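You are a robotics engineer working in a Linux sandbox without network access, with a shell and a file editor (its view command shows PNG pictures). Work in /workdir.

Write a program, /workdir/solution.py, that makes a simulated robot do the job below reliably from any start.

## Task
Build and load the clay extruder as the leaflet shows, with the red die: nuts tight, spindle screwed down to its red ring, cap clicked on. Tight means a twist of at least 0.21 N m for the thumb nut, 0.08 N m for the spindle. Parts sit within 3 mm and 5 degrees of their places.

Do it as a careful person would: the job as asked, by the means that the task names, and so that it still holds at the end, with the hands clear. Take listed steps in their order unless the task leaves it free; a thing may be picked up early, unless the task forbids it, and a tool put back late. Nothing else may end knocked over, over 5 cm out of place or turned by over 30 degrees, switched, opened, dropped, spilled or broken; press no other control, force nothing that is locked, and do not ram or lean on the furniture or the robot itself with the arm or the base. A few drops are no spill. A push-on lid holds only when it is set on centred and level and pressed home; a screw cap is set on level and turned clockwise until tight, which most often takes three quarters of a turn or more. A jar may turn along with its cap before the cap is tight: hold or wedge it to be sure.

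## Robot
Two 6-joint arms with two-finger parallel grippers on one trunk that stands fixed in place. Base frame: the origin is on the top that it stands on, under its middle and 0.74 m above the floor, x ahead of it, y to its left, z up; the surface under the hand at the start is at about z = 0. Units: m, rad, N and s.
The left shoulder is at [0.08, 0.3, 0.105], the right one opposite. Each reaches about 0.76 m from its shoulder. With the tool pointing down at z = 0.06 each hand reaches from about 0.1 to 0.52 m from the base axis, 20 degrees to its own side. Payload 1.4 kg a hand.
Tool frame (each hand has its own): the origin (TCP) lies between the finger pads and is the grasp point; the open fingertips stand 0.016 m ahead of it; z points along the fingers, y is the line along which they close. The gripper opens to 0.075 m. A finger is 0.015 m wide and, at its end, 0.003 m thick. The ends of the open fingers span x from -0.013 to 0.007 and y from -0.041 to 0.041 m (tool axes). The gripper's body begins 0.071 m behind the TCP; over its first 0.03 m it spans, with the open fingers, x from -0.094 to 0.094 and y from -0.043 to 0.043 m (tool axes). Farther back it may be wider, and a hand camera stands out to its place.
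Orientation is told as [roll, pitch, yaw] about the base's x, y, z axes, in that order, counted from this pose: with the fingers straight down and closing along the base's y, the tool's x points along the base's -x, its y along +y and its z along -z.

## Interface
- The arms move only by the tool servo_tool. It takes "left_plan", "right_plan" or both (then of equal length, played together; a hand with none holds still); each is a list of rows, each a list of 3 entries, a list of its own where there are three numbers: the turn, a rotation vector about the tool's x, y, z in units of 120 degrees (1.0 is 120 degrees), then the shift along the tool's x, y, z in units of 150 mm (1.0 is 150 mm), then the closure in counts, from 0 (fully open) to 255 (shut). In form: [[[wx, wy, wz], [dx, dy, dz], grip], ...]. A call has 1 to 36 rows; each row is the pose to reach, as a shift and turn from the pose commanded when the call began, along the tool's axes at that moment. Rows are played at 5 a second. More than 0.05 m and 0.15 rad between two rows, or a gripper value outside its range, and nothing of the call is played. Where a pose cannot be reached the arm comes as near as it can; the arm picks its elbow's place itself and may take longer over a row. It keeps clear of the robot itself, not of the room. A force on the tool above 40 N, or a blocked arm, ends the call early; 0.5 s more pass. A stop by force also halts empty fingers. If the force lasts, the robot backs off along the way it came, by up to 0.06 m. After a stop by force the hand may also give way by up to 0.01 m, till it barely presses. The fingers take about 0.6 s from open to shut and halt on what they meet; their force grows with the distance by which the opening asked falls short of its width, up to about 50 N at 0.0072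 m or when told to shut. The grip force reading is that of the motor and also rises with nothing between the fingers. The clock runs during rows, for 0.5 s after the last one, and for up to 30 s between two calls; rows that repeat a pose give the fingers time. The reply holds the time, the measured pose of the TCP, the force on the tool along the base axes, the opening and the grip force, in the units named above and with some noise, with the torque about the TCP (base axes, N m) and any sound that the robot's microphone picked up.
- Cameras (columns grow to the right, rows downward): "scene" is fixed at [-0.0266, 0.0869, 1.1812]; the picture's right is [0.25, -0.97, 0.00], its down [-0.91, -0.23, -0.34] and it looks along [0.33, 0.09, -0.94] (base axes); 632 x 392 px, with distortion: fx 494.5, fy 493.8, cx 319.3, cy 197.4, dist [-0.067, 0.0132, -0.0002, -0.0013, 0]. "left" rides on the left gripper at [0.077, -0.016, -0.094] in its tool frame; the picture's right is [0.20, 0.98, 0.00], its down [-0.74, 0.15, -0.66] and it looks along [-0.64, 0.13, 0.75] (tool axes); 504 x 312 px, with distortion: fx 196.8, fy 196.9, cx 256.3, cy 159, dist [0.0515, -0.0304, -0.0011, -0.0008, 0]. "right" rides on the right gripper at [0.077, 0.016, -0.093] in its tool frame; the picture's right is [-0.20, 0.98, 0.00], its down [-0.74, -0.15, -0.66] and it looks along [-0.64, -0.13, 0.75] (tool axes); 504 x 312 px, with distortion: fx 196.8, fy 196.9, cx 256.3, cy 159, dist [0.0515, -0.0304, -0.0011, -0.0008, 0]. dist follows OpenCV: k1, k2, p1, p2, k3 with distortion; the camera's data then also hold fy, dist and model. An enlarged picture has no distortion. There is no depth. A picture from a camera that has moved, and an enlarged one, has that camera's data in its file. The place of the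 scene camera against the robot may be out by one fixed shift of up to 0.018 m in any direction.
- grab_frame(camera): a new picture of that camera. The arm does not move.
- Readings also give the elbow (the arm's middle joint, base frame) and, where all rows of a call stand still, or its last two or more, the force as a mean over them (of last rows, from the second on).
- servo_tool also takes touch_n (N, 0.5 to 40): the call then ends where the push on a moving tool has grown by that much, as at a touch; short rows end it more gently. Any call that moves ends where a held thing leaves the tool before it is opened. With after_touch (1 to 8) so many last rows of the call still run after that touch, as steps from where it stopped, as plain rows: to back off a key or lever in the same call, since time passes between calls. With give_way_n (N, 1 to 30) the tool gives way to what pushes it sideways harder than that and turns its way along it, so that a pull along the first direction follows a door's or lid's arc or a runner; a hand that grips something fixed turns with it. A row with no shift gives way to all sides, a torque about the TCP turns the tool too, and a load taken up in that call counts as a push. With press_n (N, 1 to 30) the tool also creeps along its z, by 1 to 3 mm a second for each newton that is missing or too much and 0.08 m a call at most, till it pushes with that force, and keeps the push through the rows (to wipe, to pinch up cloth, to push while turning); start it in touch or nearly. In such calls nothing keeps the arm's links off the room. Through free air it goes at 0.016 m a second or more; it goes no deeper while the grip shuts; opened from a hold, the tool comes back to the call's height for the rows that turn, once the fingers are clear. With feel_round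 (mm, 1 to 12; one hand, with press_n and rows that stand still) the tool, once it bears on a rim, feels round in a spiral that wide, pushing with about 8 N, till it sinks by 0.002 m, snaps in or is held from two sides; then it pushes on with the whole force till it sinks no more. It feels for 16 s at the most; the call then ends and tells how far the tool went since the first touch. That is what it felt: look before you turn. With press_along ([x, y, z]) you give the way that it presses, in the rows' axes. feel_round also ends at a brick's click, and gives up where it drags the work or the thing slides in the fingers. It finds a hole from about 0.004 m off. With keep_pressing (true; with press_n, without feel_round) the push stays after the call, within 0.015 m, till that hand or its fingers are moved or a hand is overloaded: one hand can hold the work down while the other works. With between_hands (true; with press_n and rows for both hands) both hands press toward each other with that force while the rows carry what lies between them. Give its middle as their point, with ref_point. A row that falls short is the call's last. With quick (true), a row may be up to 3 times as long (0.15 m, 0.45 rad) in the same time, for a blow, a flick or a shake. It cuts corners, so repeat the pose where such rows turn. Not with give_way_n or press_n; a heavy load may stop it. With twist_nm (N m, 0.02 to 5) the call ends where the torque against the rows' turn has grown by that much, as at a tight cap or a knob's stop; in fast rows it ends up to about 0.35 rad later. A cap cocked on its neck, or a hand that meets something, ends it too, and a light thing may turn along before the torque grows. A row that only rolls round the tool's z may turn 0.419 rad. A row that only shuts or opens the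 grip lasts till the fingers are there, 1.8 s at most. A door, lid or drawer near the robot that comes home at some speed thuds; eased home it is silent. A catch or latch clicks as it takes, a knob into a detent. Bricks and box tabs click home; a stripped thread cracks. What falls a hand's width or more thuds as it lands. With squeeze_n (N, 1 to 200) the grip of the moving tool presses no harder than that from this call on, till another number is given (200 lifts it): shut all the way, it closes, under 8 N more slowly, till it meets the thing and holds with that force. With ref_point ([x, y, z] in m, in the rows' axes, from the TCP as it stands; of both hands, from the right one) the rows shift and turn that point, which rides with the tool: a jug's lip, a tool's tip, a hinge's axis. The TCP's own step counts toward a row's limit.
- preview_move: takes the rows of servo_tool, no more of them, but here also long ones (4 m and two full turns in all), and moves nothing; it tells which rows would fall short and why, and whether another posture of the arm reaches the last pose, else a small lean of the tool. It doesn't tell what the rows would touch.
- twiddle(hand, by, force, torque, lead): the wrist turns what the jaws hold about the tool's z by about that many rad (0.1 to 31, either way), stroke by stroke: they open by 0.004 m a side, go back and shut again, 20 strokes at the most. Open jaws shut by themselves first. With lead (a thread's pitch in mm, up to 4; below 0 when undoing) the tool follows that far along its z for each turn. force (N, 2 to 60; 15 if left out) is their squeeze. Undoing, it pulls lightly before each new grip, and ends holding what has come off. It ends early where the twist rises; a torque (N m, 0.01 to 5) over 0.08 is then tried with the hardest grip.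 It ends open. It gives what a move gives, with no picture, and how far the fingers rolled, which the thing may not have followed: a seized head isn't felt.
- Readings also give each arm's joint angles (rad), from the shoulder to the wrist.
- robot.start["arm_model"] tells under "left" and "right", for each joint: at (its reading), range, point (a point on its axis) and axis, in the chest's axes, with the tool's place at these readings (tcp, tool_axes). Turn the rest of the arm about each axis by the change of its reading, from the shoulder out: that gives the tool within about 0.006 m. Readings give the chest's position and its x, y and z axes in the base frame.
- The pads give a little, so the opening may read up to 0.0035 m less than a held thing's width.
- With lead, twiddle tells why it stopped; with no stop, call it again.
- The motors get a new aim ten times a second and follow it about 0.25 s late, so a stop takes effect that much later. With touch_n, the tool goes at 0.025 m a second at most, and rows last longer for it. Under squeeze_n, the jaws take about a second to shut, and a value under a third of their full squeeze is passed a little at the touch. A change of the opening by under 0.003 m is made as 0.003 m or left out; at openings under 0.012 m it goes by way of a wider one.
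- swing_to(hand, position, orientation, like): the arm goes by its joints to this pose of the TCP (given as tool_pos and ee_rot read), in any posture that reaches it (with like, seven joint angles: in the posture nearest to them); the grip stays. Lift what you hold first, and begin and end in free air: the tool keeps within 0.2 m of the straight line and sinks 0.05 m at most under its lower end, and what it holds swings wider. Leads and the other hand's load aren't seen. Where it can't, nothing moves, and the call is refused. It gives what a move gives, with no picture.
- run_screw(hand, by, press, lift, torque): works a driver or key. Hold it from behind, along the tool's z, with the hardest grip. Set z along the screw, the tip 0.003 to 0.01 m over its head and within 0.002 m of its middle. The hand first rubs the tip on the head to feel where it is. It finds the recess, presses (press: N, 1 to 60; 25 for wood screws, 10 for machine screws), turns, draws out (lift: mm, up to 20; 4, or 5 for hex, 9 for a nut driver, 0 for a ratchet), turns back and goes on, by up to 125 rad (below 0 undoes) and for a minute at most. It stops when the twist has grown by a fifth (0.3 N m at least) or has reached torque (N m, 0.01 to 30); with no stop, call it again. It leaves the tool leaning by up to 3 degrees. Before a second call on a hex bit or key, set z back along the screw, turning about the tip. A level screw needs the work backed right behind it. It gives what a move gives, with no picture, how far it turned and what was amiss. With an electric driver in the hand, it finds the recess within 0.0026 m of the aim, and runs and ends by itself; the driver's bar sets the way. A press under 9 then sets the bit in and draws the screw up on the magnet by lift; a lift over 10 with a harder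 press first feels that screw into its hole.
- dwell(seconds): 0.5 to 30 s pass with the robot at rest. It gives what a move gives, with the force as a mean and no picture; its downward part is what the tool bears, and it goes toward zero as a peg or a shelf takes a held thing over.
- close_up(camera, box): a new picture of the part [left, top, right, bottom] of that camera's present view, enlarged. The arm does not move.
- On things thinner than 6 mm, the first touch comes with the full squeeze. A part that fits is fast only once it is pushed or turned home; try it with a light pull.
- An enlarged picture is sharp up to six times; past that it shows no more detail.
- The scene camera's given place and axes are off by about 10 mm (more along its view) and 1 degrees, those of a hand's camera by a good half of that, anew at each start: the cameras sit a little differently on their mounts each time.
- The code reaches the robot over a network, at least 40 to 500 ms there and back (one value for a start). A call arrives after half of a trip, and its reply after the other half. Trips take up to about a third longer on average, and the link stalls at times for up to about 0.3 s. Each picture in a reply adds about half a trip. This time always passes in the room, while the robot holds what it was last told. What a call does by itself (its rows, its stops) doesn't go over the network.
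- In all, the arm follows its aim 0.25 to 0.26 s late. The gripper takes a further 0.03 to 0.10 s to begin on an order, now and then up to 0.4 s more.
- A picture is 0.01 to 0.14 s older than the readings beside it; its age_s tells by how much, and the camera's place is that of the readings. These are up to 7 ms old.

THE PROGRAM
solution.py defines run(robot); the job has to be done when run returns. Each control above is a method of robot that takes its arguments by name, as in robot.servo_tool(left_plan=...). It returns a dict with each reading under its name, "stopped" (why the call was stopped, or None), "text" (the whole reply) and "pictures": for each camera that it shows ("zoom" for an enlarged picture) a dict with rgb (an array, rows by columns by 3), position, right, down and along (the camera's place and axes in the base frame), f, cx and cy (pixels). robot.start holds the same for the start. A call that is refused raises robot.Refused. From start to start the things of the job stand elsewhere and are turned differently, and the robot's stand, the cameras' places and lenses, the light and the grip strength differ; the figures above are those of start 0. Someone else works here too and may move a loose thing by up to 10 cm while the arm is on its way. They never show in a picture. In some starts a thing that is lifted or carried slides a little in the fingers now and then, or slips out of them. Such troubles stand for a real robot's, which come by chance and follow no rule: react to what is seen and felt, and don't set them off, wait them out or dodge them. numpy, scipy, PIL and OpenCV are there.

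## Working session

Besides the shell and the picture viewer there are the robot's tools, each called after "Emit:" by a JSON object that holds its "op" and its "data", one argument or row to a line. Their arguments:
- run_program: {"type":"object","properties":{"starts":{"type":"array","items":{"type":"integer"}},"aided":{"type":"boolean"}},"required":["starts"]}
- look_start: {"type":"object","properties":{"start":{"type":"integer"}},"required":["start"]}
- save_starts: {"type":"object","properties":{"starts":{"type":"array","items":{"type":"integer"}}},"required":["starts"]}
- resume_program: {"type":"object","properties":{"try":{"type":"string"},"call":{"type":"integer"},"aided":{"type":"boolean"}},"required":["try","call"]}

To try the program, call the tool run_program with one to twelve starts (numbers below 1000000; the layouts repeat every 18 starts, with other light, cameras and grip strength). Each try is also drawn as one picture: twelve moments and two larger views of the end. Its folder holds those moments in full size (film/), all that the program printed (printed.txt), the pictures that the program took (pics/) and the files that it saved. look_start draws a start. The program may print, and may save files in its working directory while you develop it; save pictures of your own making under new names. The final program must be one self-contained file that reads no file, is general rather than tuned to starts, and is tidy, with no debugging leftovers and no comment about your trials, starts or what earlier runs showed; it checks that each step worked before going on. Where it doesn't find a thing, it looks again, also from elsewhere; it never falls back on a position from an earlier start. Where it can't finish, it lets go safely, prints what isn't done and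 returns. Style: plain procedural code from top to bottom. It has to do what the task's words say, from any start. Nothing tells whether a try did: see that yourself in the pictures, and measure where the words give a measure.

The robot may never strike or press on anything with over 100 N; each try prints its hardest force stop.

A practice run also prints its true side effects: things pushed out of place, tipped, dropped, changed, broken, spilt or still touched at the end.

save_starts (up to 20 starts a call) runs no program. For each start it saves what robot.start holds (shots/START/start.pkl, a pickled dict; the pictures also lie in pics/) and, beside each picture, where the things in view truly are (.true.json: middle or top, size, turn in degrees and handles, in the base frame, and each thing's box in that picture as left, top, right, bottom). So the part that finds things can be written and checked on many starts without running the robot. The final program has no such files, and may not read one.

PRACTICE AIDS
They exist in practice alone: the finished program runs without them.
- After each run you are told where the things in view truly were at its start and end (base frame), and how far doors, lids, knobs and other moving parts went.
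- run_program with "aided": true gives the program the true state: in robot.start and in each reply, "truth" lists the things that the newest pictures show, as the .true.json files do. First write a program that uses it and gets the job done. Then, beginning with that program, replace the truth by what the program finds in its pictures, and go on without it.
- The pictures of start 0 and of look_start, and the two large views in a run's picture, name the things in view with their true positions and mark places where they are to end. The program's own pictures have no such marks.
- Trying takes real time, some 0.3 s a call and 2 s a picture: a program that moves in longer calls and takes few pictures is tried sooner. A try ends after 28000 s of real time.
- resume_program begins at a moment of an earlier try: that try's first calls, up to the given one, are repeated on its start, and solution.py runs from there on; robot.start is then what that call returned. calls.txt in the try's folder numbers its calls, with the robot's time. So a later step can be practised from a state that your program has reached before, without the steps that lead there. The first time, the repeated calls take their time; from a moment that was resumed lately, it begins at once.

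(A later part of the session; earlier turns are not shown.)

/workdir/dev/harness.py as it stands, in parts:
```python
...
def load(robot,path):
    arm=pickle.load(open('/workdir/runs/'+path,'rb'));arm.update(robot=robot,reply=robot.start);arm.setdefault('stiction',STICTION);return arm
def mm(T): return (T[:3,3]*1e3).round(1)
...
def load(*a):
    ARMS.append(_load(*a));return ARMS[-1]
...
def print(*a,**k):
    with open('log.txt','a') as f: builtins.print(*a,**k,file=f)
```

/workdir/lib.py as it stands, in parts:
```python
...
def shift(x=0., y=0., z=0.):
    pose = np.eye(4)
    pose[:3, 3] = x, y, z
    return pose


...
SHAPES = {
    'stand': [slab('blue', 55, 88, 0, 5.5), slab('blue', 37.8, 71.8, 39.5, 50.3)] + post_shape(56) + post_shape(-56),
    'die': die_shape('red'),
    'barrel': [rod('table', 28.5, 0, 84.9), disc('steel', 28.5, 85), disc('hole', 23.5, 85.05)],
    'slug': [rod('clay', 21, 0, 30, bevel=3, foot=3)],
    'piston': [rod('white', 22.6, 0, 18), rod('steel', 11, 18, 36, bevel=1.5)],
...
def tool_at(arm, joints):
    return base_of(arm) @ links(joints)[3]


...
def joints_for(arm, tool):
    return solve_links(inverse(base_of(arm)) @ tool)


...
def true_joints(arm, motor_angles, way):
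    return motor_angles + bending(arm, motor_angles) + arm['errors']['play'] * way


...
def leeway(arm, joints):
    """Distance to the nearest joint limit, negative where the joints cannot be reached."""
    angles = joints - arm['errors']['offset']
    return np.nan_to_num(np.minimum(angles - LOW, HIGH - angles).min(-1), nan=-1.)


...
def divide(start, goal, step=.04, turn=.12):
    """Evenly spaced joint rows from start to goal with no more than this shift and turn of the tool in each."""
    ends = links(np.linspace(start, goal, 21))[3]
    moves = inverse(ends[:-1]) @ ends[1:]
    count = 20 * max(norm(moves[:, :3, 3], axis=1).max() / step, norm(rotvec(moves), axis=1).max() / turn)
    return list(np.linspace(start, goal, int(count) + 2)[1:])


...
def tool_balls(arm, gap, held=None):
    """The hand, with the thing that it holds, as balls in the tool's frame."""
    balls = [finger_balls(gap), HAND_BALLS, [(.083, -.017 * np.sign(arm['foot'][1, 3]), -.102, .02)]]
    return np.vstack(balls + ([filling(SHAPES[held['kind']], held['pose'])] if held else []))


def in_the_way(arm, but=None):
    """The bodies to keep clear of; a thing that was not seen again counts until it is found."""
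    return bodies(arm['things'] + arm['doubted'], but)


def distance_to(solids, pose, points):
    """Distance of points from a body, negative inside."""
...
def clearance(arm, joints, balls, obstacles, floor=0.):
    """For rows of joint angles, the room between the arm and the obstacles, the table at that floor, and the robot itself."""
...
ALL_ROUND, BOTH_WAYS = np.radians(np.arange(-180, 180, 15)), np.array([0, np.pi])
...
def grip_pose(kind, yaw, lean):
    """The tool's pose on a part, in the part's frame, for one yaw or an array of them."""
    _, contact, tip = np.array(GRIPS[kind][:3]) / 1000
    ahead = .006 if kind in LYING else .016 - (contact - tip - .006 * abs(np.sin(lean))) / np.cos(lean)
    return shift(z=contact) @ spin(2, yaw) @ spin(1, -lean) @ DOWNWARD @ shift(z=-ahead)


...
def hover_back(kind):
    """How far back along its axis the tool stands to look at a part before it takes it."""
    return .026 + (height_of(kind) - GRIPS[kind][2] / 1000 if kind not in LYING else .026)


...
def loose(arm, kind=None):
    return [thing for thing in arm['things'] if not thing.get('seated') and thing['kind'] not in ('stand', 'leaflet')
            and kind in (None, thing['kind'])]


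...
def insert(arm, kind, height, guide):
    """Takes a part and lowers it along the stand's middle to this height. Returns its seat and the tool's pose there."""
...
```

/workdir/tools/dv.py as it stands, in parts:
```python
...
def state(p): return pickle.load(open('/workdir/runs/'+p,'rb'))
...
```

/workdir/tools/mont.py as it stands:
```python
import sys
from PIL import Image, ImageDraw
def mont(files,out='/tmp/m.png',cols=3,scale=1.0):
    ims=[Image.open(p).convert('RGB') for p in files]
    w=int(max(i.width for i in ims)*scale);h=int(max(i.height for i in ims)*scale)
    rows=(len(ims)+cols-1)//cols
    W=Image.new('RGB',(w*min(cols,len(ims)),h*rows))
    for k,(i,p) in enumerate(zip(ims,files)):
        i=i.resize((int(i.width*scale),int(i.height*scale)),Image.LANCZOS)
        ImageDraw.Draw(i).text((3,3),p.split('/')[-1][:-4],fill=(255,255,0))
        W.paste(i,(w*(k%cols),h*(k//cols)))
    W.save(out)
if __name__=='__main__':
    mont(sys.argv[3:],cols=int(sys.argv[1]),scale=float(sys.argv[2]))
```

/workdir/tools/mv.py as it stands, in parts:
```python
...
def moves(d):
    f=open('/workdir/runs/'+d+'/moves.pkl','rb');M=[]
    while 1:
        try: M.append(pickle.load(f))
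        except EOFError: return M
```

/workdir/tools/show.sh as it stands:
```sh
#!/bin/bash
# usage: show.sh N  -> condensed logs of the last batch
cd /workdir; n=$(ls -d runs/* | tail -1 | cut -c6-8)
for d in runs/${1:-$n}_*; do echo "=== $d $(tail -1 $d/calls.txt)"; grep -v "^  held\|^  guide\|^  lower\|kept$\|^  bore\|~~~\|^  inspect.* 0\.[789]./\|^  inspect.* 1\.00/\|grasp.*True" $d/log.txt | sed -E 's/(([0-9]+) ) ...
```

```bash
cd /workdir; tools/show.sh 046 260
```

```text
=== runs/046_start0 1015 2246.6 s servo_tool
# calibrate 46.7 # seat_die 146.4 
  laid [ 54.8 627.5  25.3]
  at travel < bring < insert < seat_die t 208.4
Setback: there is no clear way for the arm.
  laid [ 54.6 629.1  25.6]
# seat_barrel 320.9 
  not seen barrel FORGOTTEN
  grasp 326 barrel False lean 32 [467.6 424.8   0. ] gap 74.8
# load_slug 381.2 # load_slug 432.7 # seat_piston 474.7 # seat_crosshead 532.0 # fasten_nut 576.6 
124   pull [-0.  -0.8  0.7 -0.2  0.7 -0. ] [-1.8 -1.9 -7.3]
124 124 123 124.. 123 124.. 82! 96! 124 17!   inspect nut [ 0.4 -0.3  0.1 -0.9  0.8 -0. ] 0.95/105 []
# fasten_nut 997.0 
120   pull [ 0.2  0.1  0.4 -0.1  0.7  0. ] [-2.5 -0.5 -7.5]
119 120.. 119 120 119 120.. 37! 79~ 72~   inspect nut [ 0.5  0.2 -0.4  0.2  0.9  0. ] 1.00/108 []
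# fasten_spindle 1362.5 
  laid [83.5 94.6 20.5]
100!   pull [-0.1  0.3  0.3  0.2  0.3 -0.4] [-0.5 -1.9 -6. ]
5! 112! 116 116 96! 103! 108! 4! 107! 103!   guide crosshead [ 0.1 -0.7 -0.6] 0.69/69
  ring 9.5 []
  at fasten_spindle t 1606.9
Setback: the red ring of the spindle is not at the crosshead.
116 5! 116 97! 116 101! 105! 116 116 1! 106! 112! 7! 116.. 60! 77! 116..   guide crosshead [ 0.2  0.6 -0.4] 0.67/63
  ring 3.5 []
# seat_handle 2037.4 
  laid [117.2 647.   24.4]
# square_handle 2124.8 # click_cap 2143.5 
  at call < call < anchor < play < follow < follow < travel < grasp < take < insert < click_cap t 2153.8
Setback: a move was refused (it found no way there; nothing moved).
  HEARD snap 2237.5
# stand_back 2242.3 
The extruder is built and loaded.
=== runs/046_start1 988 2259.8 s servo_tool
# calibrate 57.8 # seat_die 167.2 
  laid [  65.9 -611.    26.4]
# seat_barrel 293.8 # load_slug 348.1 # load_slug 412.0 # seat_piston 475.7 # seat_crosshead 546.8 # fasten_nut 600.9 
127   pull [ 0.3 -0.1  0.4 -0.6  0.8 -0. ] [-1.4 -2.6 -7. ]
127.. 128 127.. 31! 64~ 64~ 63~ 67~   inspect nut [ 0.6  0.4 -1.4 -0.7  1.2 -0. ] 0.94/102 []
# fasten_nut 1055.6 
  laid [212.6  24.1  20.5]
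127   pull [ 0.2  0.   0.6 -0.3  0.9  0. ] [-2.5 -0.5 -7.1]
127.. 128 128 127.. 85! 4! 71~ 128   inspect nut [ 0.3  0.9 -0.6  0.9  0.9  0. ] 0.99/109 []
# fasten_spindle 1506.0 
123   pull [ 0.2 -0.4  0.5 -0.3  0.3 -0.3] [-0.4 -2.5 -6.8]
123.. 124 123 75! 123 123 123! 124 124 124 123 123 123 124 123 72! 61! 63!   guide crosshead [ 0.7 -0.6 -0.6] 0.83/106
  ring 3.8 []
# seat_handle 2054.0 
  laid [  77.4 -731.5   24. ]
# square_handle 2189.0 
  inspect handle [ 0.2  0.9  0.4  0.   1.9 -0.2] 0.69/109 []
# click_cap 2208.4 
  HEARD snap 2250.2
# stand_back 2255.2 
The extruder is built and loaded.
=== runs/046_start2 1030 1965.0 s servo_tool
# calibrate 50.6 # seat_die 164.2 # seat_barrel 235.5 # load_slug 278.2 # load_slug 340.1 
  at lower < lower < insert < load_slug t 675.9
Setback: the slug does not go in.
  laid [268.2 -64.   29.6]
# seat_piston 756.4 # seat_crosshead 833.6 # fasten_nut 903.5 
116   pull [ 0.   0.3  0.3 -0.1  0.5  0. ] [-2.6 -2.1 -4.4]
116.. 117 116.. 117 116 116 116 115 3! 2! 1! 2! 2! 2!   inspect nut [-0.9  0.3 -1.7 -1.  -0.1 -0. ] 0.96/105 []
# fasten_nut 1468.2 
  grasp 1474 nut False lean 30 [505.2 137.8   0. ] gap 45.7
116   pull [ 0.2 -0.2  0.7 -0.   1.  -0.1] [-1.1 -1.3 -4.4]
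116 116 116 117 116.. 113 6! 5! 1! 5! 5! 26!   inspect nut [ 1.5  1.2 -2.8  0.3 -0.3 -0. ] 0.93/101 []
# fasten_spindle 1915.6 
  at choose_detour < take < start_thread < screw_in < fasten_spindle t 1921.0
Setback: the spindle lies where the fingers cannot take it.
  at choose_detour < take < start_thread < screw_in < fasten_spindle t 1927.9
Setback: the spindle lies where the fingers cannot take it.
  at choose_detour < take < start_thread < screw_in < fasten_spindle t 1934.9
Setback: the spindle lies where the fingers cannot take it.
  at choose_detour < take < start_thread < screw_in < fasten_spindle t 1941.8
Setback: the spindle lies where the fingers cannot take it.
  at choose_detour < take < start_thread < screw_in < fasten_spindle t 1948.6
Setback: the spindle lies where the fingers cannot take it.
  at choose_detour < take < start_thread < screw_in < fasten_spindle t 1955.4
Setback: the spindle lies where the fingers cannot take it.
# stand_back 1955.4 
Not done: the spindle, the handle, the turn of the handle, the cap.
=== runs/046_start3 845 2184.1 s servo_tool
# calibrate 21.2 # seat_die 167.6 # seat_barrel 232.1 # load_slug 290.3 
  not seen slug FORGOTTEN
  grasp 296 slug False lean 12 [ 522.3 -371.8    0. ] gap 59.2
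# load_slug 355.5 # seat_piston 430.1 # seat_crosshead 485.2 # fasten_nut 541.0 
120   pull [ 0.3 -0.3  0.5 -0.2  0.8 -0.2] [ 0.2 -1.  -6.4]
119 120.. 119 19! 21! 70~ 2! 40!   inspect nut [ 0.3  0.7 -1.  -0.2  0.5  0. ] 0.92/100 []
# fasten_nut 951.1 
  STOP stopped in row 6 (right hand): the held thing left the tool; the comma 973.5
  at measure_held < grasp < take < start_thread < screw_in < fasten_nut t 974.5
Setback: the nut is no longer between the fingers.
120   pull [ 0.2 -0.5  0.5  0.1  0.9 -0.1] [-1.   0.2 -5.1]
120.. 119 120 120 119 120 84! 72~ 120 88!   inspect nut [-0.1  0.  -0.5  1.   0.5  0. ] 0.99/109 []
# fasten_spindle 1397.7 
  laid [  67.2 -107.6   20.5]
116   pull [ 0.1 -0.3  0.4 -0.   0.2 -0.2] [-0.1 -1.2 -5.5]
116 8! 95! 116 77! 82! 3! 100! 116.. 4! 114! 116 110! 105! 99! 97! 86! 116   guide crosshead [ 0.6  0.2 -0. ] 0.82/41
  ring 3.5 []
# seat_handle 1934.0 
  laid [378.1  17.4  24. ]
  laid [  80.9 -619.1   24. ]
# square_handle 2082.0 # click_cap 2104.1 
  not seen block FORGOTTEN
  HEARD snap 2173.9
# stand_back 2179.3 
The extruder is built and loaded.
=== runs/046_start4 946 2161.8 s servo_tool
# calibrate 19.8 # seat_die 127.3 
  laid [  93.7 -602.4   26.2]
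# seat_barrel 243.9 
  not seen barrel FORGOTTEN
  grasp 248 barrel False lean 28 [ 490.6 -251.2    0. ] gap 75.0
# load_slug 298.3 
  at call < call < anchor < play < follow < follow < travel < grasp < take < insert < load_slug t 306.4
Setback: a move was refused (it found no way there; nothing moved).
  at travel < grasp < take < insert < load_slug t 314.3
Setback: the arm was stopped on its way (out of reach).
  at call < call < anchor < play < follow < follow < travel < grasp < take < insert < load_slug t 321.4
Setback: a move was refused (it found no way there; nothing moved).
  at travel < grasp < take < insert < load_slug t 330.6
Setback: the arm was stopped on its way (out of reach).
# load_slug 370.2 # seat_piston 415.6 # seat_crosshead 468.6 # fasten_nut 516.0 
115   pull [ 0.1  0.9  0.6 -0.3  1.   0.1] [ 0.4 -0.8 -4.2]
115.. 116 115 115 115 113 114 118~ 115 115 33! 105~ 116 116 78! 3! 69~   inspect nut [ 2.5  1.5 -1.9  0.   1.3 -0. ] 0.98/105 []
# fasten_nut 1008.0 
  STOP stopped in row 6 (right hand): the held thing left the tool; the comma 1034.5
  at measure_held < grasp < take < start_thread < screw_in < fasten_nut t 1035.3
Setback: the nut is no longer between the fingers.
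112   pull [0.3 0.2 0.3 0.2 0.8 0. ] [-0.3 -0.3 -4.9]
111.. 112 111 112 111.. 112 111 111 87! 110 72~ 110 90! 2!   inspect nut [ 2.7  0.8 -2.7 -0.4  0.3 -0. ] 0.84/91 []
# fasten_spindle 1499.6 
112   pull [ 0.3 -0.4  0.2 -0.   0.3 -0.4] [ 0.2 -1.3 -6.7]
111.. 112 111 111 111 112.. 111 112 82! 111 112..   guide crosshead [ 2.6  0.4 -0.7] 0.90/54
  ring 3.0 []
# seat_handle 1989.8 
  laid [156.7 -20.7  24.6]
# square_handle 2082.6 
  inspect handle [ 0.7 -0.2  0.2  0.1  2.8 -3.5] 0.68/110 []
# click_cap 2103.7 
  HEARD snap 2152.9
# stand_back 2158.0 
The extruder is built and loaded.
=== runs/046_start6 1217 2471.5 s servo_tool
# calibrate 41.5 # seat_die 149.5 # seat_barrel 212.6 
  not seen barrel FORGOTTEN
  grasp 217 barrel False lean 28 [501.6 339.7   0. ] gap 75.0
# load_slug 263.3 # load_slug 310.4 # seat_piston 356.8 # seat_crosshead 401.7 
  STOP stopped in row 4 (left hand): the force on the tool passed its limit a 416.3
# fasten_nut 492.8 
  not seen spindle FORGOTTEN
  at lower < lower < start_thread < screw_in < fasten_nut t 753.9
Setback: the nut does not go in.
  laid [348.4 454.2  22.9]
108   pull [ 0.3 -0.7  0.2 -0.1  0.2 -0.3] [-2.2 -2.4 -7.4]
108.. 107 108 108 108 107 107 108.. 107 105 0! 77~ 79~   inspect nut [ 2.7 -1.3 -1.9  0.6  1.   0. ] 0.97/104 []
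# fasten_nut 1280.1 
108   pull [ 0.1 -0.8  0.2 -0.   0.8 -0.3] [-0.8 -0.6 -6. ]
108.. 109 108.. 106 86~ 85~ 75!   inspect nut [ 2.4 -3.6 -1.7  1.1  0.9  0. ] 0.94/100 []
# fasten_spindle 1666.4 
  not seen spindle FORGOTTEN
  laid [134.  148.1  20.2]
20!   pull [-0.2  0.9  0.3 -0.   0.6  0.4] [-1.7  2.  -7.1]
36! 112 112 4! 97! 112.. 102! 112 112 23! 112 112 112 74! 112 81! 112 110! 112 112 113 112..   guide crosshead [ 2.9 -1.8 -0.2] 0.67/74
  ring 4.0 []
# seat_handle 2284.5 
  laid [335.5  -1.9  24. ]
# square_handle 2368.6 
  inspect handle [ 0.  -0.5  2.   1.9  1.8  2.4] 0.63/104 []
# click_cap 2389.2 
  at travel < grasp < take < insert < click_cap t 2397.2
Setback: the arm was stopped on its way (out of reach).
  at travel < grasp < take < insert < click_cap t 2405.3
Setback: the arm was stopped on its way (out of reach).
  at travel < grasp < take < insert < click_cap t 2414.2
Setback: the arm was stopped on its way (out of reach).
  HEARD snap 2462.9
# stand_back 2467.6 
The extruder is built and loaded.
=== runs/046_start7 878 2331.4 s servo_tool
# calibrate 16.8 # seat_die 160.8 # seat_barrel 231.1 # load_slug 293.4 # load_slug 356.4 
  not seen slug FORGOTTEN
  grasp 361 slug False lean 8 [459.1 283.    0. ] gap 59.2
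# seat_piston 458.9 # seat_crosshead 532.6 # fasten_nut 598.9 
128   pull [ 0.1 -0.2  1.1 -0.3  1.1 -0.2] [-0.5 -1.7 -6.4]
127 128 127 128.. 127 128 127 127 128 128 128 127 126 127 89~ 95~ 90~   inspect nut [ 0.8  0.9 -1.6  0.3  0.1  0. ] 0.94/100 []
# fasten_nut 1076.1 
128   pull [ 0.3 -0.2  0.5 -0.   0.9 -0.3] [-3.3 -0.3 -8.3]
128 127 127 128.. 108! 106! 125~ 78~   inspect nut [-0.4  0.3 -0.8  0.4  1.1  0. ] 1.00/109 []
# fasten_spindle 1553.2 
  laid [ 87.6 491.6  20.5]
112   pull [-0.5 -0.   6.4 -0.   0.3 -0. ] [ 0.6 -0.6 -1.4]
112.. 111 111 103! 2! 111 2!   guide crosshead [ 0.8  0.8 -0.5] 0.64/45
  ring 2.8 []
# seat_handle 2124.1 
  laid [145.8 544.2  24.6]
# square_handle 2237.8 # click_cap 2259.8 
  HEARD snap 2320.9
# stand_back 2326.6 
The extruder is built and loaded.
=== runs/046_start8 947 2160.4 s servo_tool
# calibrate 50.7 # seat_die 156.8 # seat_barrel 235.5 
  not seen barrel FORGOTTEN
  not seen bag FORGOTTEN
# load_slug 314.1 # load_slug 369.7 # seat_piston 432.3 # seat_crosshead 486.1 # fasten_nut 545.4 
124   pull [ 0.4 -0.1  0.7 -0.2  0.6  0.1] [-0.8 -1.8 -7. ]
123 124 123 123 123 124 124 123 124 124 123 123 124 124 123 123 107! 19! 87~   inspect nut [ 1.2  0.6 -0.3  0.5  1.1 -0. ] 0.98/107 []
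# fasten_nut 951.8 
128   pull [ 0.7 -0.6  0.5  0.1  1.1  0.1] [ 0.  -0.9 -4.3]
127 127 127 128 127 128 128 127 128.. 127 127 69! 17! 124 124 33! 34! 34!   inspect nut [ 0.5 -0.5 -1.2  0.1  0.9  0. ] 0.99/108 []
# fasten_spindle 1415.1 
  laid [198.8  55.6  20.5]
115   pull [ 0.4 -0.   0.5 -0.   0.3 -0.4] [-1.9 -3.5 -8.3]
10! 115 115 116 116 5! 116 116 116 115 116 116 115 116 115 116 1! 116 115 116 116 115 115 71! 60! 60!   guide crosshead [ 1.6  0.9 -1.2] 0.87/117
  ring 3.8 []
# seat_handle 1940.5 
  at travel < lay_down < take < insert < seat_handle t 1963.1
Setback: there is no clear way for the arm.
  laid [105.7  70.2  23.6]
  laid [129.5 -43.9  24.6]
# square_handle 2083.9 
  inspect handle [0.3 0.6 1.1 1.3 1.6 1.6] 0.61/92 []
# click_cap 2102.8 
  HEARD snap 2151.0
# stand_back 2155.7 
The extruder is built and loaded.
```

```bash
cd /workdir; grep -A32 "^# seat_barrel" runs/046_start3/log.txt | cut -c1-330; ls runs/046_start3/fit_* | head -30
```

```text
# seat_barrel 232.1
  not seen green die kept
  held 260 barrel gap 56.4 fit 0.80/128 [-0.8  0.3 12.7] lean 32.9 side 0.1 
  grasp 239 barrel True lean 32 [366.2  47.2  -1.6] gap 56.4
  held 270 barrel gap 56.4 fit 0.81/158 [-1.4  0.2 14. ] lean 33.0 side -0.3 
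  held 273 barrel gap 56.4 fit 0.82/172 [-1.4  0.2 13.9] lean 33.0 side -0.2 
  guide stand [-0.6 -0.1  0.2] 0.61/76
  lower barrel n=1 sight [ 0.4  0.6 -1.6] [-0.3  0.2  8. ] >4 [0.8 0.5 2. ] >-2 [ 0.5  0.5 -1.6  0.   0.1  0.1] [ 0.3 -0.6 -1.2]
  inspect barrel [-0.8  0.4 -1.5  0.1  0.4 -0. ] 0.97/169 []
# load_slug 290.3
  not seen slug FORGOTTEN
  grasp 296 slug False lean 12 [ 522.3 -371.8    0. ] gap 59.2
  not seen piston kept
  held 323 slug gap 41.5 fit 0.73/119 [ 0.6  0.8 11.4] lean 10.7 side 0.2 
  grasp 308 slug True lean 12 [469.7 -56.8  -1. ] gap 41.5
  held 329 slug gap 41.5 fit 0.87/128 [ 0.6  0.8 11.2] lean 12.2 side 0.3 
  held 331 slug gap 41.5 fit 0.87/129 [ 0.5  0.8 11.2] lean 12.4 side 0.2 
  guide stand [-0.3 -0.   0.2] 0.67/140
  lower slug n=1 sight [ 0.6  0.  -2.1] [ 1.1  0.1 17.4] >12 [1.6 0.4 9.7] >5 [1.1 0.2 3.3] >-2 [ 0.6 -0.1 -2.1 -0.1  0.4  0.1] [1.1 0.5 0.5]
  bore 0.29
# load_slug 355.5
  not seen piston kept
  held 404 slug gap 41.1 fit 0.77/125 [-0.4  0.7  9.6] lean 10.7 side 0.3 
  grasp 375 slug True lean 12 [ 476.1 -307.6   -1.3] gap 41.1
  held 410 slug gap 41.1 fit 0.88/129 [-0.5  0.7  9.3] lean 12.1 side 0.3 
  held 412 slug gap 41.1 fit 0.88/129 [-0.2  0.8  9.3] lean 11.1 side 0.6 
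  guide stand [-0.2 -0.4  0.5] 0.68/145
  lower slug n=1 sight [ 0.2  0.5 -0.5] [-0.   0.4 19.7] >12 [ 0.3 -0.1 12. ] >5 [0.9 0.3 3.5] >-2 [ 0.3  0.4 -0.5 -0.   0.   0.1] [ 0.2 -0.2  0.6]
  bore 0.46
# seat_piston 430.1
  held 452 piston gap 21.1 fit 0.94/150 [ 0.7  0.7 13.1] lean 12.1 side 0.3 
  grasp 436 piston True lean 12 [ 438.8 -168.3   -0.2] gap 21.1
  held 459 piston gap 21.1 fit 0.90/121 [ 0.5  0.8 13.3] lean 12.5 side 1.0 
runs/046_start3/fit_000_die.png
runs/046_start3/fit_001_die.png
runs/046_start3/fit_002_die.png
runs/046_start3/fit_003_guide.png
runs/046_start3/fit_004_in_die.png
runs/046_start3/fit_005_barrel.png
runs/046_start3/fit_006_barrel.png
runs/046_start3/fit_007_barrel.png
runs/046_start3/fit_008_guide.png
runs/046_start3/fit_009_in_barrel.png
runs/046_start3/fit_010_slug.png
runs/046_start3/fit_011_slug.png
runs/046_start3/fit_012_slug.png
runs/046_start3/fit_013_guide.png
runs/046_start3/fit_014_slug.png
runs/046_start3/fit_015_slug.png
runs/046_start3/fit_016_slug.png
runs/046_start3/fit_017_guide.png
runs/046_start3/fit_018_piston.png
runs/046_start3/fit_019_piston.png
runs/046_start3/fit_020_piston.png
runs/046_start3/fit_021_guide.png
runs/046_start3/fit_022_crosshead.png
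runs/046_start3/fit_023_crosshead.png
runs/046_start3/fit_024_crosshead.png
runs/046_start3/fit_025_guide.png
runs/046_start3/fit_026_in_crosshead.png
runs/046_start3/fit_027_nut.png
runs/046_start3/fit_028_nut.png
runs/046_start3/fit_029_nut.png
```

View /workdir/runs/046_start3/film.png

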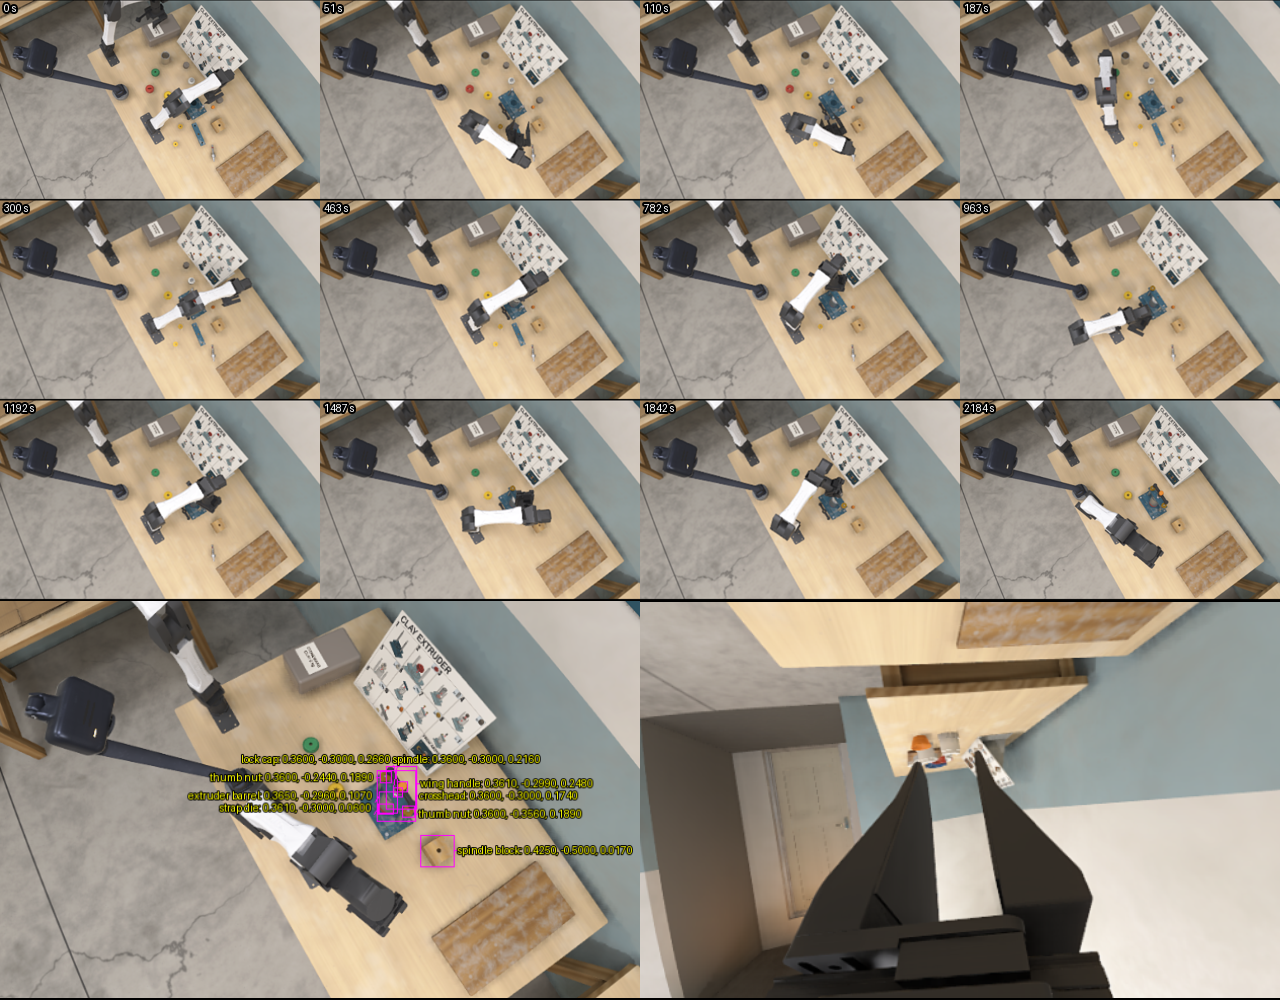

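```bash
cd /workdir; grep -A22 "^# seat_piston" runs/046_start3/log.txt | cut -c1-250; d=runs/046_start3; ls $d/fit_* | tail -n +30 | xargs -n1 basename | tr '\n' ' '; python3 tools/mont.py 3 0.8 $d/fit_009* $d/fit_017* $d/fit_021* $d/fit_025* $d/fit_026* $d/fit_030* 
```

```text
# seat_piston 430.1
  held 452 piston gap 21.1 fit 0.94/150 [ 0.7  0.7 13.1] lean 12.1 side 0.3 
  grasp 436 piston True lean 12 [ 438.8 -168.3   -0.2] gap 21.1
  held 459 piston gap 21.1 fit 0.90/121 [ 0.5  0.8 13.3] lean 12.5 side 1.0 
  held 462 piston gap 21.1 fit 0.91/122 [ 0.4  0.9 13.4] lean 12.8 side 1.1 
  guide stand [-0.2 -0.6  0.3] 0.70/143
  lower piston n=1 sight [-0.1 -0.1 -0.2] [ 1.2  0.3 19.3] >14 [ 0.8  0.  10.3] >6 [ 0.8 -0.1  2.2] >-2 [-0.1 -0.1 -0.2 -0.  -0.2 -0.1] [0.7 0.6 1.7]
  bore 1.15
# seat_crosshead 485.2
  not seen nut kept
  not seen nut kept
  held 510 crosshead gap 32.0 fit 0.96/131 [-0.6  0.7 10.1] lean 0.0 side 0.2 
  grasp 492 crosshead True lean 0 [ 285.6 -483.     0.3] gap 32.0
  held 525 crosshead gap 32.0 fit 0.95/124 [-0.8  0.3 11.1] lean -0.6 side 0.7 
  held 527 crosshead gap 32.0 fit 0.98/126 [-0.9  0.3 11.2] lean -0.7 side 0.9 
  guide stand [0.2 0.1 0. ] 0.94/45
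  lower crosshead n=1 sight [ 0.7 -0.3 -2.9] [-0.5  0.1  8.1] >4 [-0.7  0.5  4.8] >-2 [ 0.6  0.4 -2.9 -0.   0.1 -0. ] [ 0.4 -0.9 -2.3]
  inspect crosshead [ 0.5  0.2 -0.7  0.5 -1.3  0.3] 0.93/89 []
# fasten_nut 541.0
  held 568 nut gap 27.2 fit 0.94/125 [ 0.6  0.4 11.1] lean 30.6 side -0.4 
  grasp 550 nut True lean 30 [ 132.2 -460.6   -0.1] gap 27.2
  held 577 nut gap 27.2 fit 0.91/124 [ 0.7  0.5 11. ] lean 30.8 side -0.3 
  held 580 nut gap 27.2 fit 0.94/127 [ 0.7  0.4 11.1] lean 30.6 side -0.5 
fit_029_nut.png fit_030_guide.png fit_031_in_nut.png fit_032_nut.png fit_033_nut.png fit_034_nut.png fit_035_guide.png fit_036_in_nut.png fit_037_spindle.png fit_038_spindle.png fit_039_spindle.png fit_040_spindle.png fit_041_guide.png fit_042_guide.png fit_043_handle.png fit_044_handle.png fit_045_handle.png fit_046_handle.png fit_047_handle.png fit_048_guide.png fit_049_in_handle.png fit_050_in_handle.png fit_051_cap.png fit_052_cap.png fit_053_cap.png fit_054_guide.png fit_055_in_cap.png 
```

View /tmp/m.png

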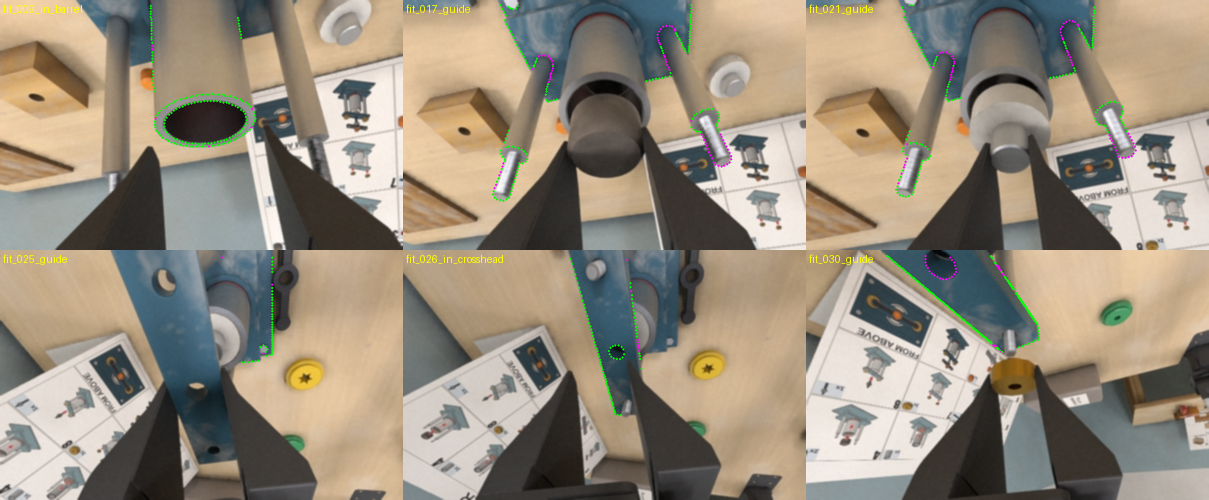

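```bash
cd /workdir; d=runs/046_start3; grep -A60 "^# fasten_spindle" $d/log.txt | cut -c1-200; python3 tools/mont.py 4 0.6 $d/fit_041* $d/fit_042* $d/fit_043* $d/fit_044* $d/fit_048* $d/fit_049* $d/fit_050* $d/fit_051* $d/fit_054* $d/fit_055*
```

```text
# fasten_spindle 1397.7
  held 1420 spindle gap 27.2 fit 0.70/111 [0.1 0.2 7.8] lean 82.4 side -0.3 
  grasp 1404 spindle True lean 82 [ 323.6 -584.1    5. ] gap 27.2
  laid [  67.2 -107.6   20.5]
  held 1462 spindle gap 26.9 fit 0.81/136 [-1.5  0.   6.5] lean 64.0 side -1.1 
  grasp 1446 spindle True lean 60 [  35.5 -165.2    2.5] gap 26.9
  held 1488 spindle gap 26.9 fit 0.81/133 [2.2 0.  7.5] lean 63.4 side -0.9 
  held 1490 spindle gap 26.9 fit 0.81/129 [2.3 0.  7.3] lean 63.3 side -0.9 
  guide crosshead [-0.2 -0.2 -0.3] 0.62/26
  lower spindle n=1 sight [-0.   0.5  0.2] [-0.3 -0.1  7. ] >-2 [-0.4  0.3  0.2 -0.1 -0.4  0.1] [-0.6 -1.3 -0.3]
116   pull [ 0.1 -0.3  0.4 -0.   0.2 -0.2] [-0.1 -1.2 -5.5]
116 8! 95! 116 77! 82! 3! 100! 116 116 116 116 116 116 116 116 4! 114! 116 110! 105! 99! 97! 86! 116   guide crosshead [ 0.6  0.2 -0. ] 0.82/41
  ring 3.5 []
# seat_handle 1934.0
  not seen yellow die kept
  held 1969 handle gap 25.2 fit 0.69/151 [-0.   1.  17.9] lean 36.0 side -0.7 
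  grasp 1941 handle True lean 36 [ 288.5 -315.6   -1. ] gap 25.2
  laid [378.1  17.4  24. ]
  not seen green die kept
  held 2004 handle gap 25.8 fit 1.00/117 [ 1.4  0.5 11.4] lean 6.5 side -0.0 
  grasp 1989 handle True lean 6 [388.7  20.   -1.2] gap 25.8
  laid [  80.9 -619.1   24. ]
  held 2046 handle gap 26.9 fit 0.98/161 [ 0.   0.3 14.8] lean 47.9 side -1.3 
  grasp 2029 handle True lean 48 [  80.3 -619.7    0.2] gap 26.9
  held 2055 handle gap 26.9 fit 0.95/157 [ 0.1  0.4 14.8] lean 48.0 side -1.5 
  held 2058 handle gap 26.9 fit 0.91/147 [ 0.1  0.3 14.8] lean 48.0 side -1.5 
  guide crosshead [ 0.8  0.7 -0.2] 1.00/19
  lower handle n=1 sight [ 0.6 -0.6  0.1] [ 0.2  0.3 30.9] >24 [ 1.4  0.4 21.5] >15 [ 0.5 -0.1 14.3] >7 [ 0.5 -0.3  5.7] >-2 [-0.2 -0.8  0.1  0.1 -0.4 -0.2] [-0.3  0.2  0.3]
  inspect handle [ 1.1 -0.4 -0.6  0.1 -0.  -0. ] 0.98/130 []
# square_handle 2082.0
  inspect handle [ 0.2 -0.2  0.6 -0.4 -1.1 -0.9] 0.70/109 []
# click_cap 2104.1
  not seen block FORGOTTEN
  held 2144 cap gap 20.7 fit 0.91/108 [ 0.7  0.5 12.4] lean 32.5 side -0.1 
  grasp 2114 cap True lean 32 [ 463.  -388.1   -1.4] gap 20.7
  held 2149 cap gap 20.7 fit 0.91/107 [ 0.6  0.4 12.6] lean 32.0 side 0.4 
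  held 2152 cap gap 20.7 fit 0.90/106 [ 0.6  0.5 12.5] lean 32.3 side 0.7 
  guide crosshead [ 0.2  0.8 -0.2] 1.00/37
  lower cap n=1 sight [ 0.9 -0.   0.2] [ 0.8 -0.8 11.8] >5 [1.2 0.3 2.9] >-2 [ 0.9 -0.2  0.2  0.1 -0.6 -0.1] [-1.1  0.  -0.1]
  HEARD snap 2173.9
  inspect cap [ 0.5  0.7 -0.2  0.3  1.2 -0. ] 0.99/92 []
# stand_back 2179.3
The extruder is built and loaded.
```

View /tmp/m.png

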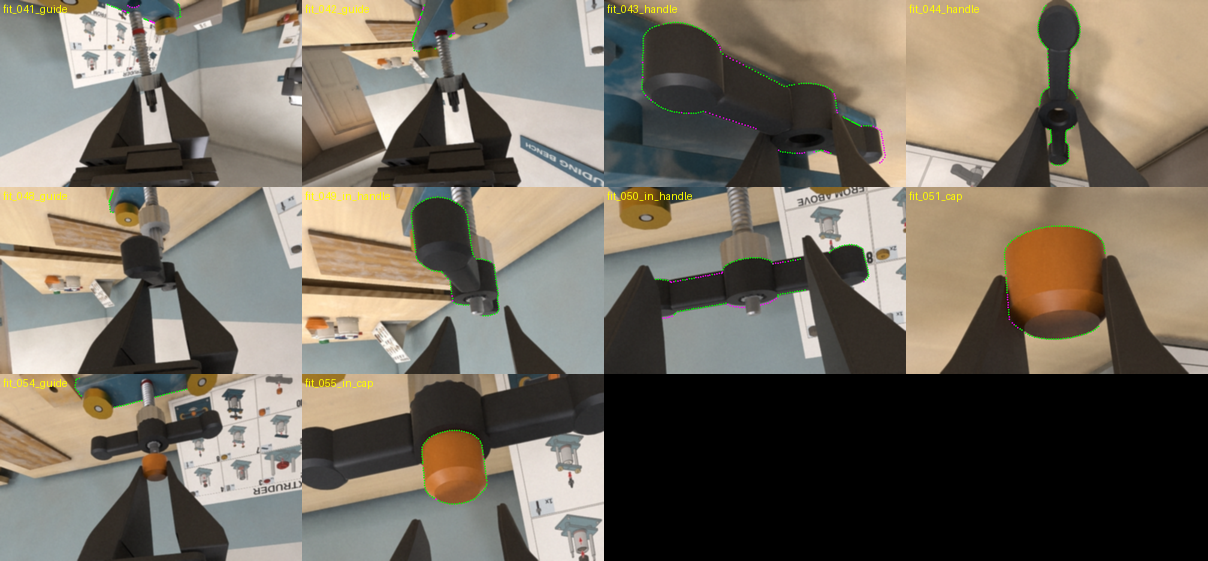

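```bash
cd /workdir; cat tools/mv.py | head -20; cat > tools/near.py <<'EOF'
"""near.py RUN STATE t0 t1 : least room between the hand and each listed thing per move"""
import sys;sys.path.insert(0,'tools')
from dv import *
run,st,t0,t1=sys.argv[1],sys.argv[2],float(sys.argv[3]),float(sys.argv[4])
arm=state(f'{run}/state_{st}.pkl');arm.setdefault('doubted',[])
f=open(f'runs/{run}/moves.pkl','rb')
while True:
    try: m=pickle.load(f)
    except EOFError: break
    if t0<=m['t']<=t1 and m['hand']==arm['hand']:
        rows=np.array([r for a,b in zip([m['q0']]+list(m['path']),list(m['path'])) for r in divide(a,b,.01,.05)]+[m['q1']])
        J=true_joints(arm,rows,0);T=tool_at(arm,J);balls=tool_balls(arm,float(sys.argv[5]) if len(sys.argv)>5 else .044)
        pts=balls[:,:3]@T[:,:3,:3].transpose(0,2,1)+T[:,None,:3,3];out=[]
        for th in arm['things']+[dict(kind='FOOT',pose=arm['foot']),dict(kind='MAST',pose=np.eye(4))]:
            d=distance_to(SHAPES.get(th['kind']) or globals()[th['kind']],th['pose'],pts)-balls[:,3]
            if d.min()<.012: out.append('%s %.1f@%s'%(th['kind'],d.min()*1e3,(balls[d.min(0).argmin(),:3]*1e3).round().astype(int)))
        print('%.0f'%m['t'],len(m['path']),(T[-1,:3,3]*1e3).round(),'miss',((tool_at(arm,true_joints(arm,m['path'][-1],0))-T[-1])[:3,3]*1e3).round(),m['r'] and m['r'][:30],'|',' '.join(out))
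EOF
python3 tools/near.py 046_start3 10 1934 1985
```

```text
import pickle,sys
import numpy as np
np.set_printoptions(precision=2,suppress=True,linewidth=200)
def moves(d):
    f=open('/workdir/runs/'+d+'/moves.pkl','rb');M=[]
    while 1:
        try: M.append(pickle.load(f))
        except EOFError: return M
1934 17 [ 240. -316.  137.] miss [-1.  1.  2.] None | 
1941 10 [ 273. -341.   52.] miss [-1.  1.  1.] None | 
1948 3 [ 278. -330.   37.] miss [ 1. -1. -1.] None | stand 11.7@[-16 -25   0] handle 7.6@[  5 -23  14]
1951 2 [ 279. -326.   29.] miss [ 5.  3. -6.] None | stand 1.6@[  5 -23  14] handle 4.9@[  4 -24   8] barrel 3.1@[-66 -34 -62] slug 10.6@[-66 -34 -62]
1953 1 [ 279. -326.   29.] miss [ 5.  3. -6.] None | stand 1.6@[  5 -23  14] handle 5.1@[  4 -24   8] barrel 3.1@[-66 -34 -62] slug 10.6@[-66 -34 -62]
1955 1 [ 279. -326.   29.] miss [ 5.  3. -6.] None | stand 1.6@[  5 -23  14] handle 5.3@[  4 -24   8] barrel 3.1@[-66 -34 -62] slug 10.6@[-66 -34 -62]
1956 1 [ 280. -326.   28.] miss [ 4.  3. -5.] None | stand 1.6@[  5 -23  14] handle 5.5@[  4 -24   8] barrel 3.1@[-66 -34 -62] slug 10.6@[-66 -34 -62]
1958 1 [ 280. -325.   28.] miss [ 4.  3. -5.] None | stand 1.6@[  5 -23  14] handle 5.9@[  4 -24   8] barrel 3.1@[-66 -34 -62] slug 10.6@[-66 -34 -62]
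1960 1 [ 281. -325.   28.] miss [ 3.  3. -6.] None | stand 1.6@[  5 -23  14] handle 6.5@[  4 -24   8] barrel 3.1@[-66 -34 -62] slug 10.6@[-66 -34 -62]
1962 1 [ 281. -325.   28.] miss [ 3.  3. -5.] None | stand 1.6@[  5 -23  14] handle 7.0@[  4 -24   8] barrel 3.1@[-66 -34 -62] slug 10.6@[-66 -34 -62]
1963 1 [ 281. -325.   28.] miss [ 3.  3. -5.] None | stand 1.6@[  5 -23  14] handle 7.1@[  4 -24   8] barrel 3.1@[-66 -34 -62] slug 10.6@[-66 -34 -62]
1967 3 [ 281. -321.   51.] miss [ 3. -1.  0.] None | stand 7.4@[-16 -25   0] handle 7.8@[  5 -23  14] barrel 4.0@[-66 -34 -62] slug 11.5@[-66 -34 -62] piston 9.9@[-66 -34 -62]
1969 16 [375.  16.  50.] miss [3. 1. 2.] None | FOOT 9.4@[  83   17 -102]
1976 2 [377.  17.  29.] miss [1. 0. 3.] None | 
1978 1 [378.  19.  27.] miss [ 0. -2. -0.] None | 
1981 4 [355.  18.  52.] miss [1. 1. 4.] None | 
1984 8 [360.  -8. 145.] miss [-0.  1. -1.] None | 
```

```bash
cd /workdir; cat tools/dv.py | head -40; cat > /tmp/a.py <<'EOF'
import sys;sys.path.insert(0,'tools')
from dv import *
arm=state('046_start2/state_10.pkl')
th=loose(arm,'spindle')[0];print(mm(th['pose']) if 'mm' in dir() else th['pose'].round(3),arm['errors']['offset'])
for l in np.r_[82+np.arange(-36,37,12),-82-np.arange(-36,37,12)]:
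  for yaw in BOTH_WAYS:
    t=th['pose']@grip_pose('spindle',yaw,np.radians(l));paths=np.stack([t@shift(z=-hover_back('spindle')),t,shift(z=.028)@t]);j=joints_for(arm,paths)
    print(l,round(yaw),leeway(arm,j).round(2),(clearance(arm,j,tool_balls(arm,.044),in_the_way(arm,th),-.008)*1e3).round(),j[1].round(2))
EOF
python3 /tmp/a.py
```

```text
import sys,json,glob,pickle,time;sys.path.insert(0,'/workdir')
from lib import *
np.set_printoptions(precision=2,suppress=True,linewidth=190)
def draw(view,fits,scale=2,text=''):
    im=cv2.resize(view['smooth'].astype(np.uint8),None,fx=scale,fy=scale,interpolation=cv2.INTER_CUBIC)
    for f in fits:
        if 'points' not in f: continue
        for p,g in zip(pixels(view,apply(f['pose'],f['points'])),f['good']):
            cv2.circle(im,tuple(int(round((x+.5)*scale-.5)) for x in p),1,(0,255,0) if g else (255,0,255),-1)
    cv2.putText(im,text+' '+' '.join('%.2f/%d'%(f['score'],f['count']) for f in fits),(4,16),cv2.FONT_HERSHEY_SIMPLEX,.5,(255,255,0),1)
    return im
def sheet(ims,cols=3,out='/tmp/m.png'):
    h=max(i.shape[0] for i in ims);w=max(i.shape[1] for i in ims)
    W=np.zeros((h*((len(ims)+cols-1)//cols),w*min(cols,len(ims)),3),np.uint8)
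    for k,i in enumerate(ims): W[h*(k//cols):,w*(k%cols):][:i.shape[0],:i.shape[1]]=i
    cv2.imwrite(out,W[:,:,::-1])
def loadpic(f):
    p=json.load(open(f[:-4]+'.json'));p['rgb']=cv2.imread(f)[:,:,::-1];return p
NAME={'strap die':'die','extruder barrel':'barrel','clay slug':'slug','piston':'piston','crosshead':'crosshead','wing handle':'handle','thumb nut':'nut','spindle':'spindle','lock cap':'cap','coil die':'green die','star die':'yellow die','spindle block':'block','bagged clay':'bag'}
def truth(s):
    T={}
    for f in glob.glob(f'/workdir/shots/{s%18}/pics/*.true.json'):
        for t in json.load(open(f))['things']: T[(t['name'],tuple(t['centre']))]=t
    T=list(T.values());y=[t for t in T if t['name']=='spindle block'][0]['centre'][1]+.2
    out=[('stand',shift(.36,y))]
    for t in T:
        k=NAME.get(t['name'],t['name']);a=np.radians(t['yaw'])+(np.pi/2 if k in('spindle','die') else 0)
        out.append((k,shift(*t['centre'][:2])@spin(2,a)@LYING.get(k,np.eye(4))))
    return out
def state(p): return pickle.load(open('/workdir/runs/'+p,'rb'))
def off(T,G): return np.r_[(T-G)[:3,3]*1e3,np.degrees(rotvec(T@inverse(G)))].round(1)
[[-0.09  0.77 -0.63  0.51]
 [-0.11 -0.63 -0.77  0.07]
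 [-0.99  0.    0.14  0.01]
 [ 0.    0.    0.    1.  ]] [-0.    0.01 -0.01 -0.03  0.01 -0.01]
46 0 [-1.    0.09 -0.03] [-1000.     9. -1000.] [-0.88  1.16  0.71  1.42  0.6  -1.34]
46 3 [-1. -1. -1.] [-1000. -1000. -1000.] [-0.93   nan   nan   nan  0.88 -1.97]
58 0 [-1.    0.14  0.02] [-1000.    11. -1000.] [-0.82  1.08  0.77  1.37  0.4  -1.42]
58 3 [-1. -1. -1.] [-1000. -1000. -1000.] [-0.9    nan   nan   nan  0.69 -1.85]
70 0 [-0.2   0.15  0.02] [-1000.    12.    26.] [-0.76  1.03  0.79  1.36  0.2  -1.49]
70 3 [-1. -1. -1.] [-1000. -1000. -1000.] [-0.85   nan   nan   nan  0.5  -1.76]
82 0 [-1.    0.13 -0.01] [-1000.    13. -1000.] [-0.69  1.01  0.77  1.38 -0.01 -1.57]
82 3 [-1. -1. -1.] [-1000. -1000. -1000.] [-0.79   nan   nan   nan  0.29 -1.68]
94 0 [-1.    0.08 -0.08] [-1000.    12. -1000.] [-0.62  1.03  0.71  1.43 -0.22 -1.64]
94 3 [-1. -1. -1.] [-1000. -1000. -1000.] [-0.72   nan   nan   nan  0.08 -1.61]
106 0 [-1.   -0.03 -1.  ] [-1000. -1000. -1000.] [-0.54  1.1   0.59  1.53 -0.42 -1.73]
106 3 [-1. -1. -1.] [-1000. -1000. -1000.] [-0.65   nan   nan   nan -0.13 -1.53]
118 0 [-1. -1. -1.] [-1000. -1000. -1000.] [-0.47   nan   nan   nan -0.62 -1.83]
118 3 [-1. -1. -1.] [-1000. -1000. -1000.] [-0.57   nan   nan   nan -0.34 -1.45]
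-46 0 [-1. -1. -1.] [-1000. -1000. -1000.] [-0.83   nan   nan   nan  0.91  1.34]
-46 3 [-1.    0.1  -0.03] [-1000.    12. -1000.] [-0.73  1.03  0.75  1.4   0.61  1.63]
-58 0 [-1. -1. -1.] [-1000. -1000. -1000.] [-0.77   nan   nan   nan  0.71  1.46]
-58 3 [-1.    0.13 -0.01] [-1000.    11. -1000.] [-0.66  1.01  0.76  1.37  0.41  1.54]
-70 0 [-1. -1. -1.] [-1000. -1000. -1000.] [-0.7    nan   nan   nan  0.5   1.56]
-70 3 [-1.    0.12 -0.03] [-1000.    11. -1000.] [-0.59  1.02  0.73  1.38  0.2   1.47]
-82 0 [-1. -1. -1.] [-1000. -1000. -1000.] [-0.62   nan   nan   nan  0.29  1.64]
-82 3 [-1.    0.08 -0.16] [-1000.     5. -1000.] [-0.51  1.07  0.65  1.43 -0.01  1.4 ]
-94 0 [-1. -1. -1.] [-1000. -1000. -1000.] [-0.55   nan   nan   nan  0.08  1.71]
-94 3 [-1.   -0.06 -1.  ] [-1000. -1000. -1000.] [-0.45  1.18  0.5   1.53 -0.21  1.33]
-106 0 [-1. -1. -1.] [-1000. -1000. -1000.] [-0.47   nan   nan   nan -0.13  1.78]
-106 3 [-1. -1. -1.] [-1000. -1000. -1000.] [-0.39   nan   nan   nan -0.41  1.25]
-118 0 [-1. -1. -1.] [-1000. -1000. -1000.] [-0.41   nan   nan   nan -0.33  1.86]
-118 3 [-1. -1. -1.] [-1000. -1000. -1000.] [-0.34   nan   nan   nan -0.59  1.15]
```

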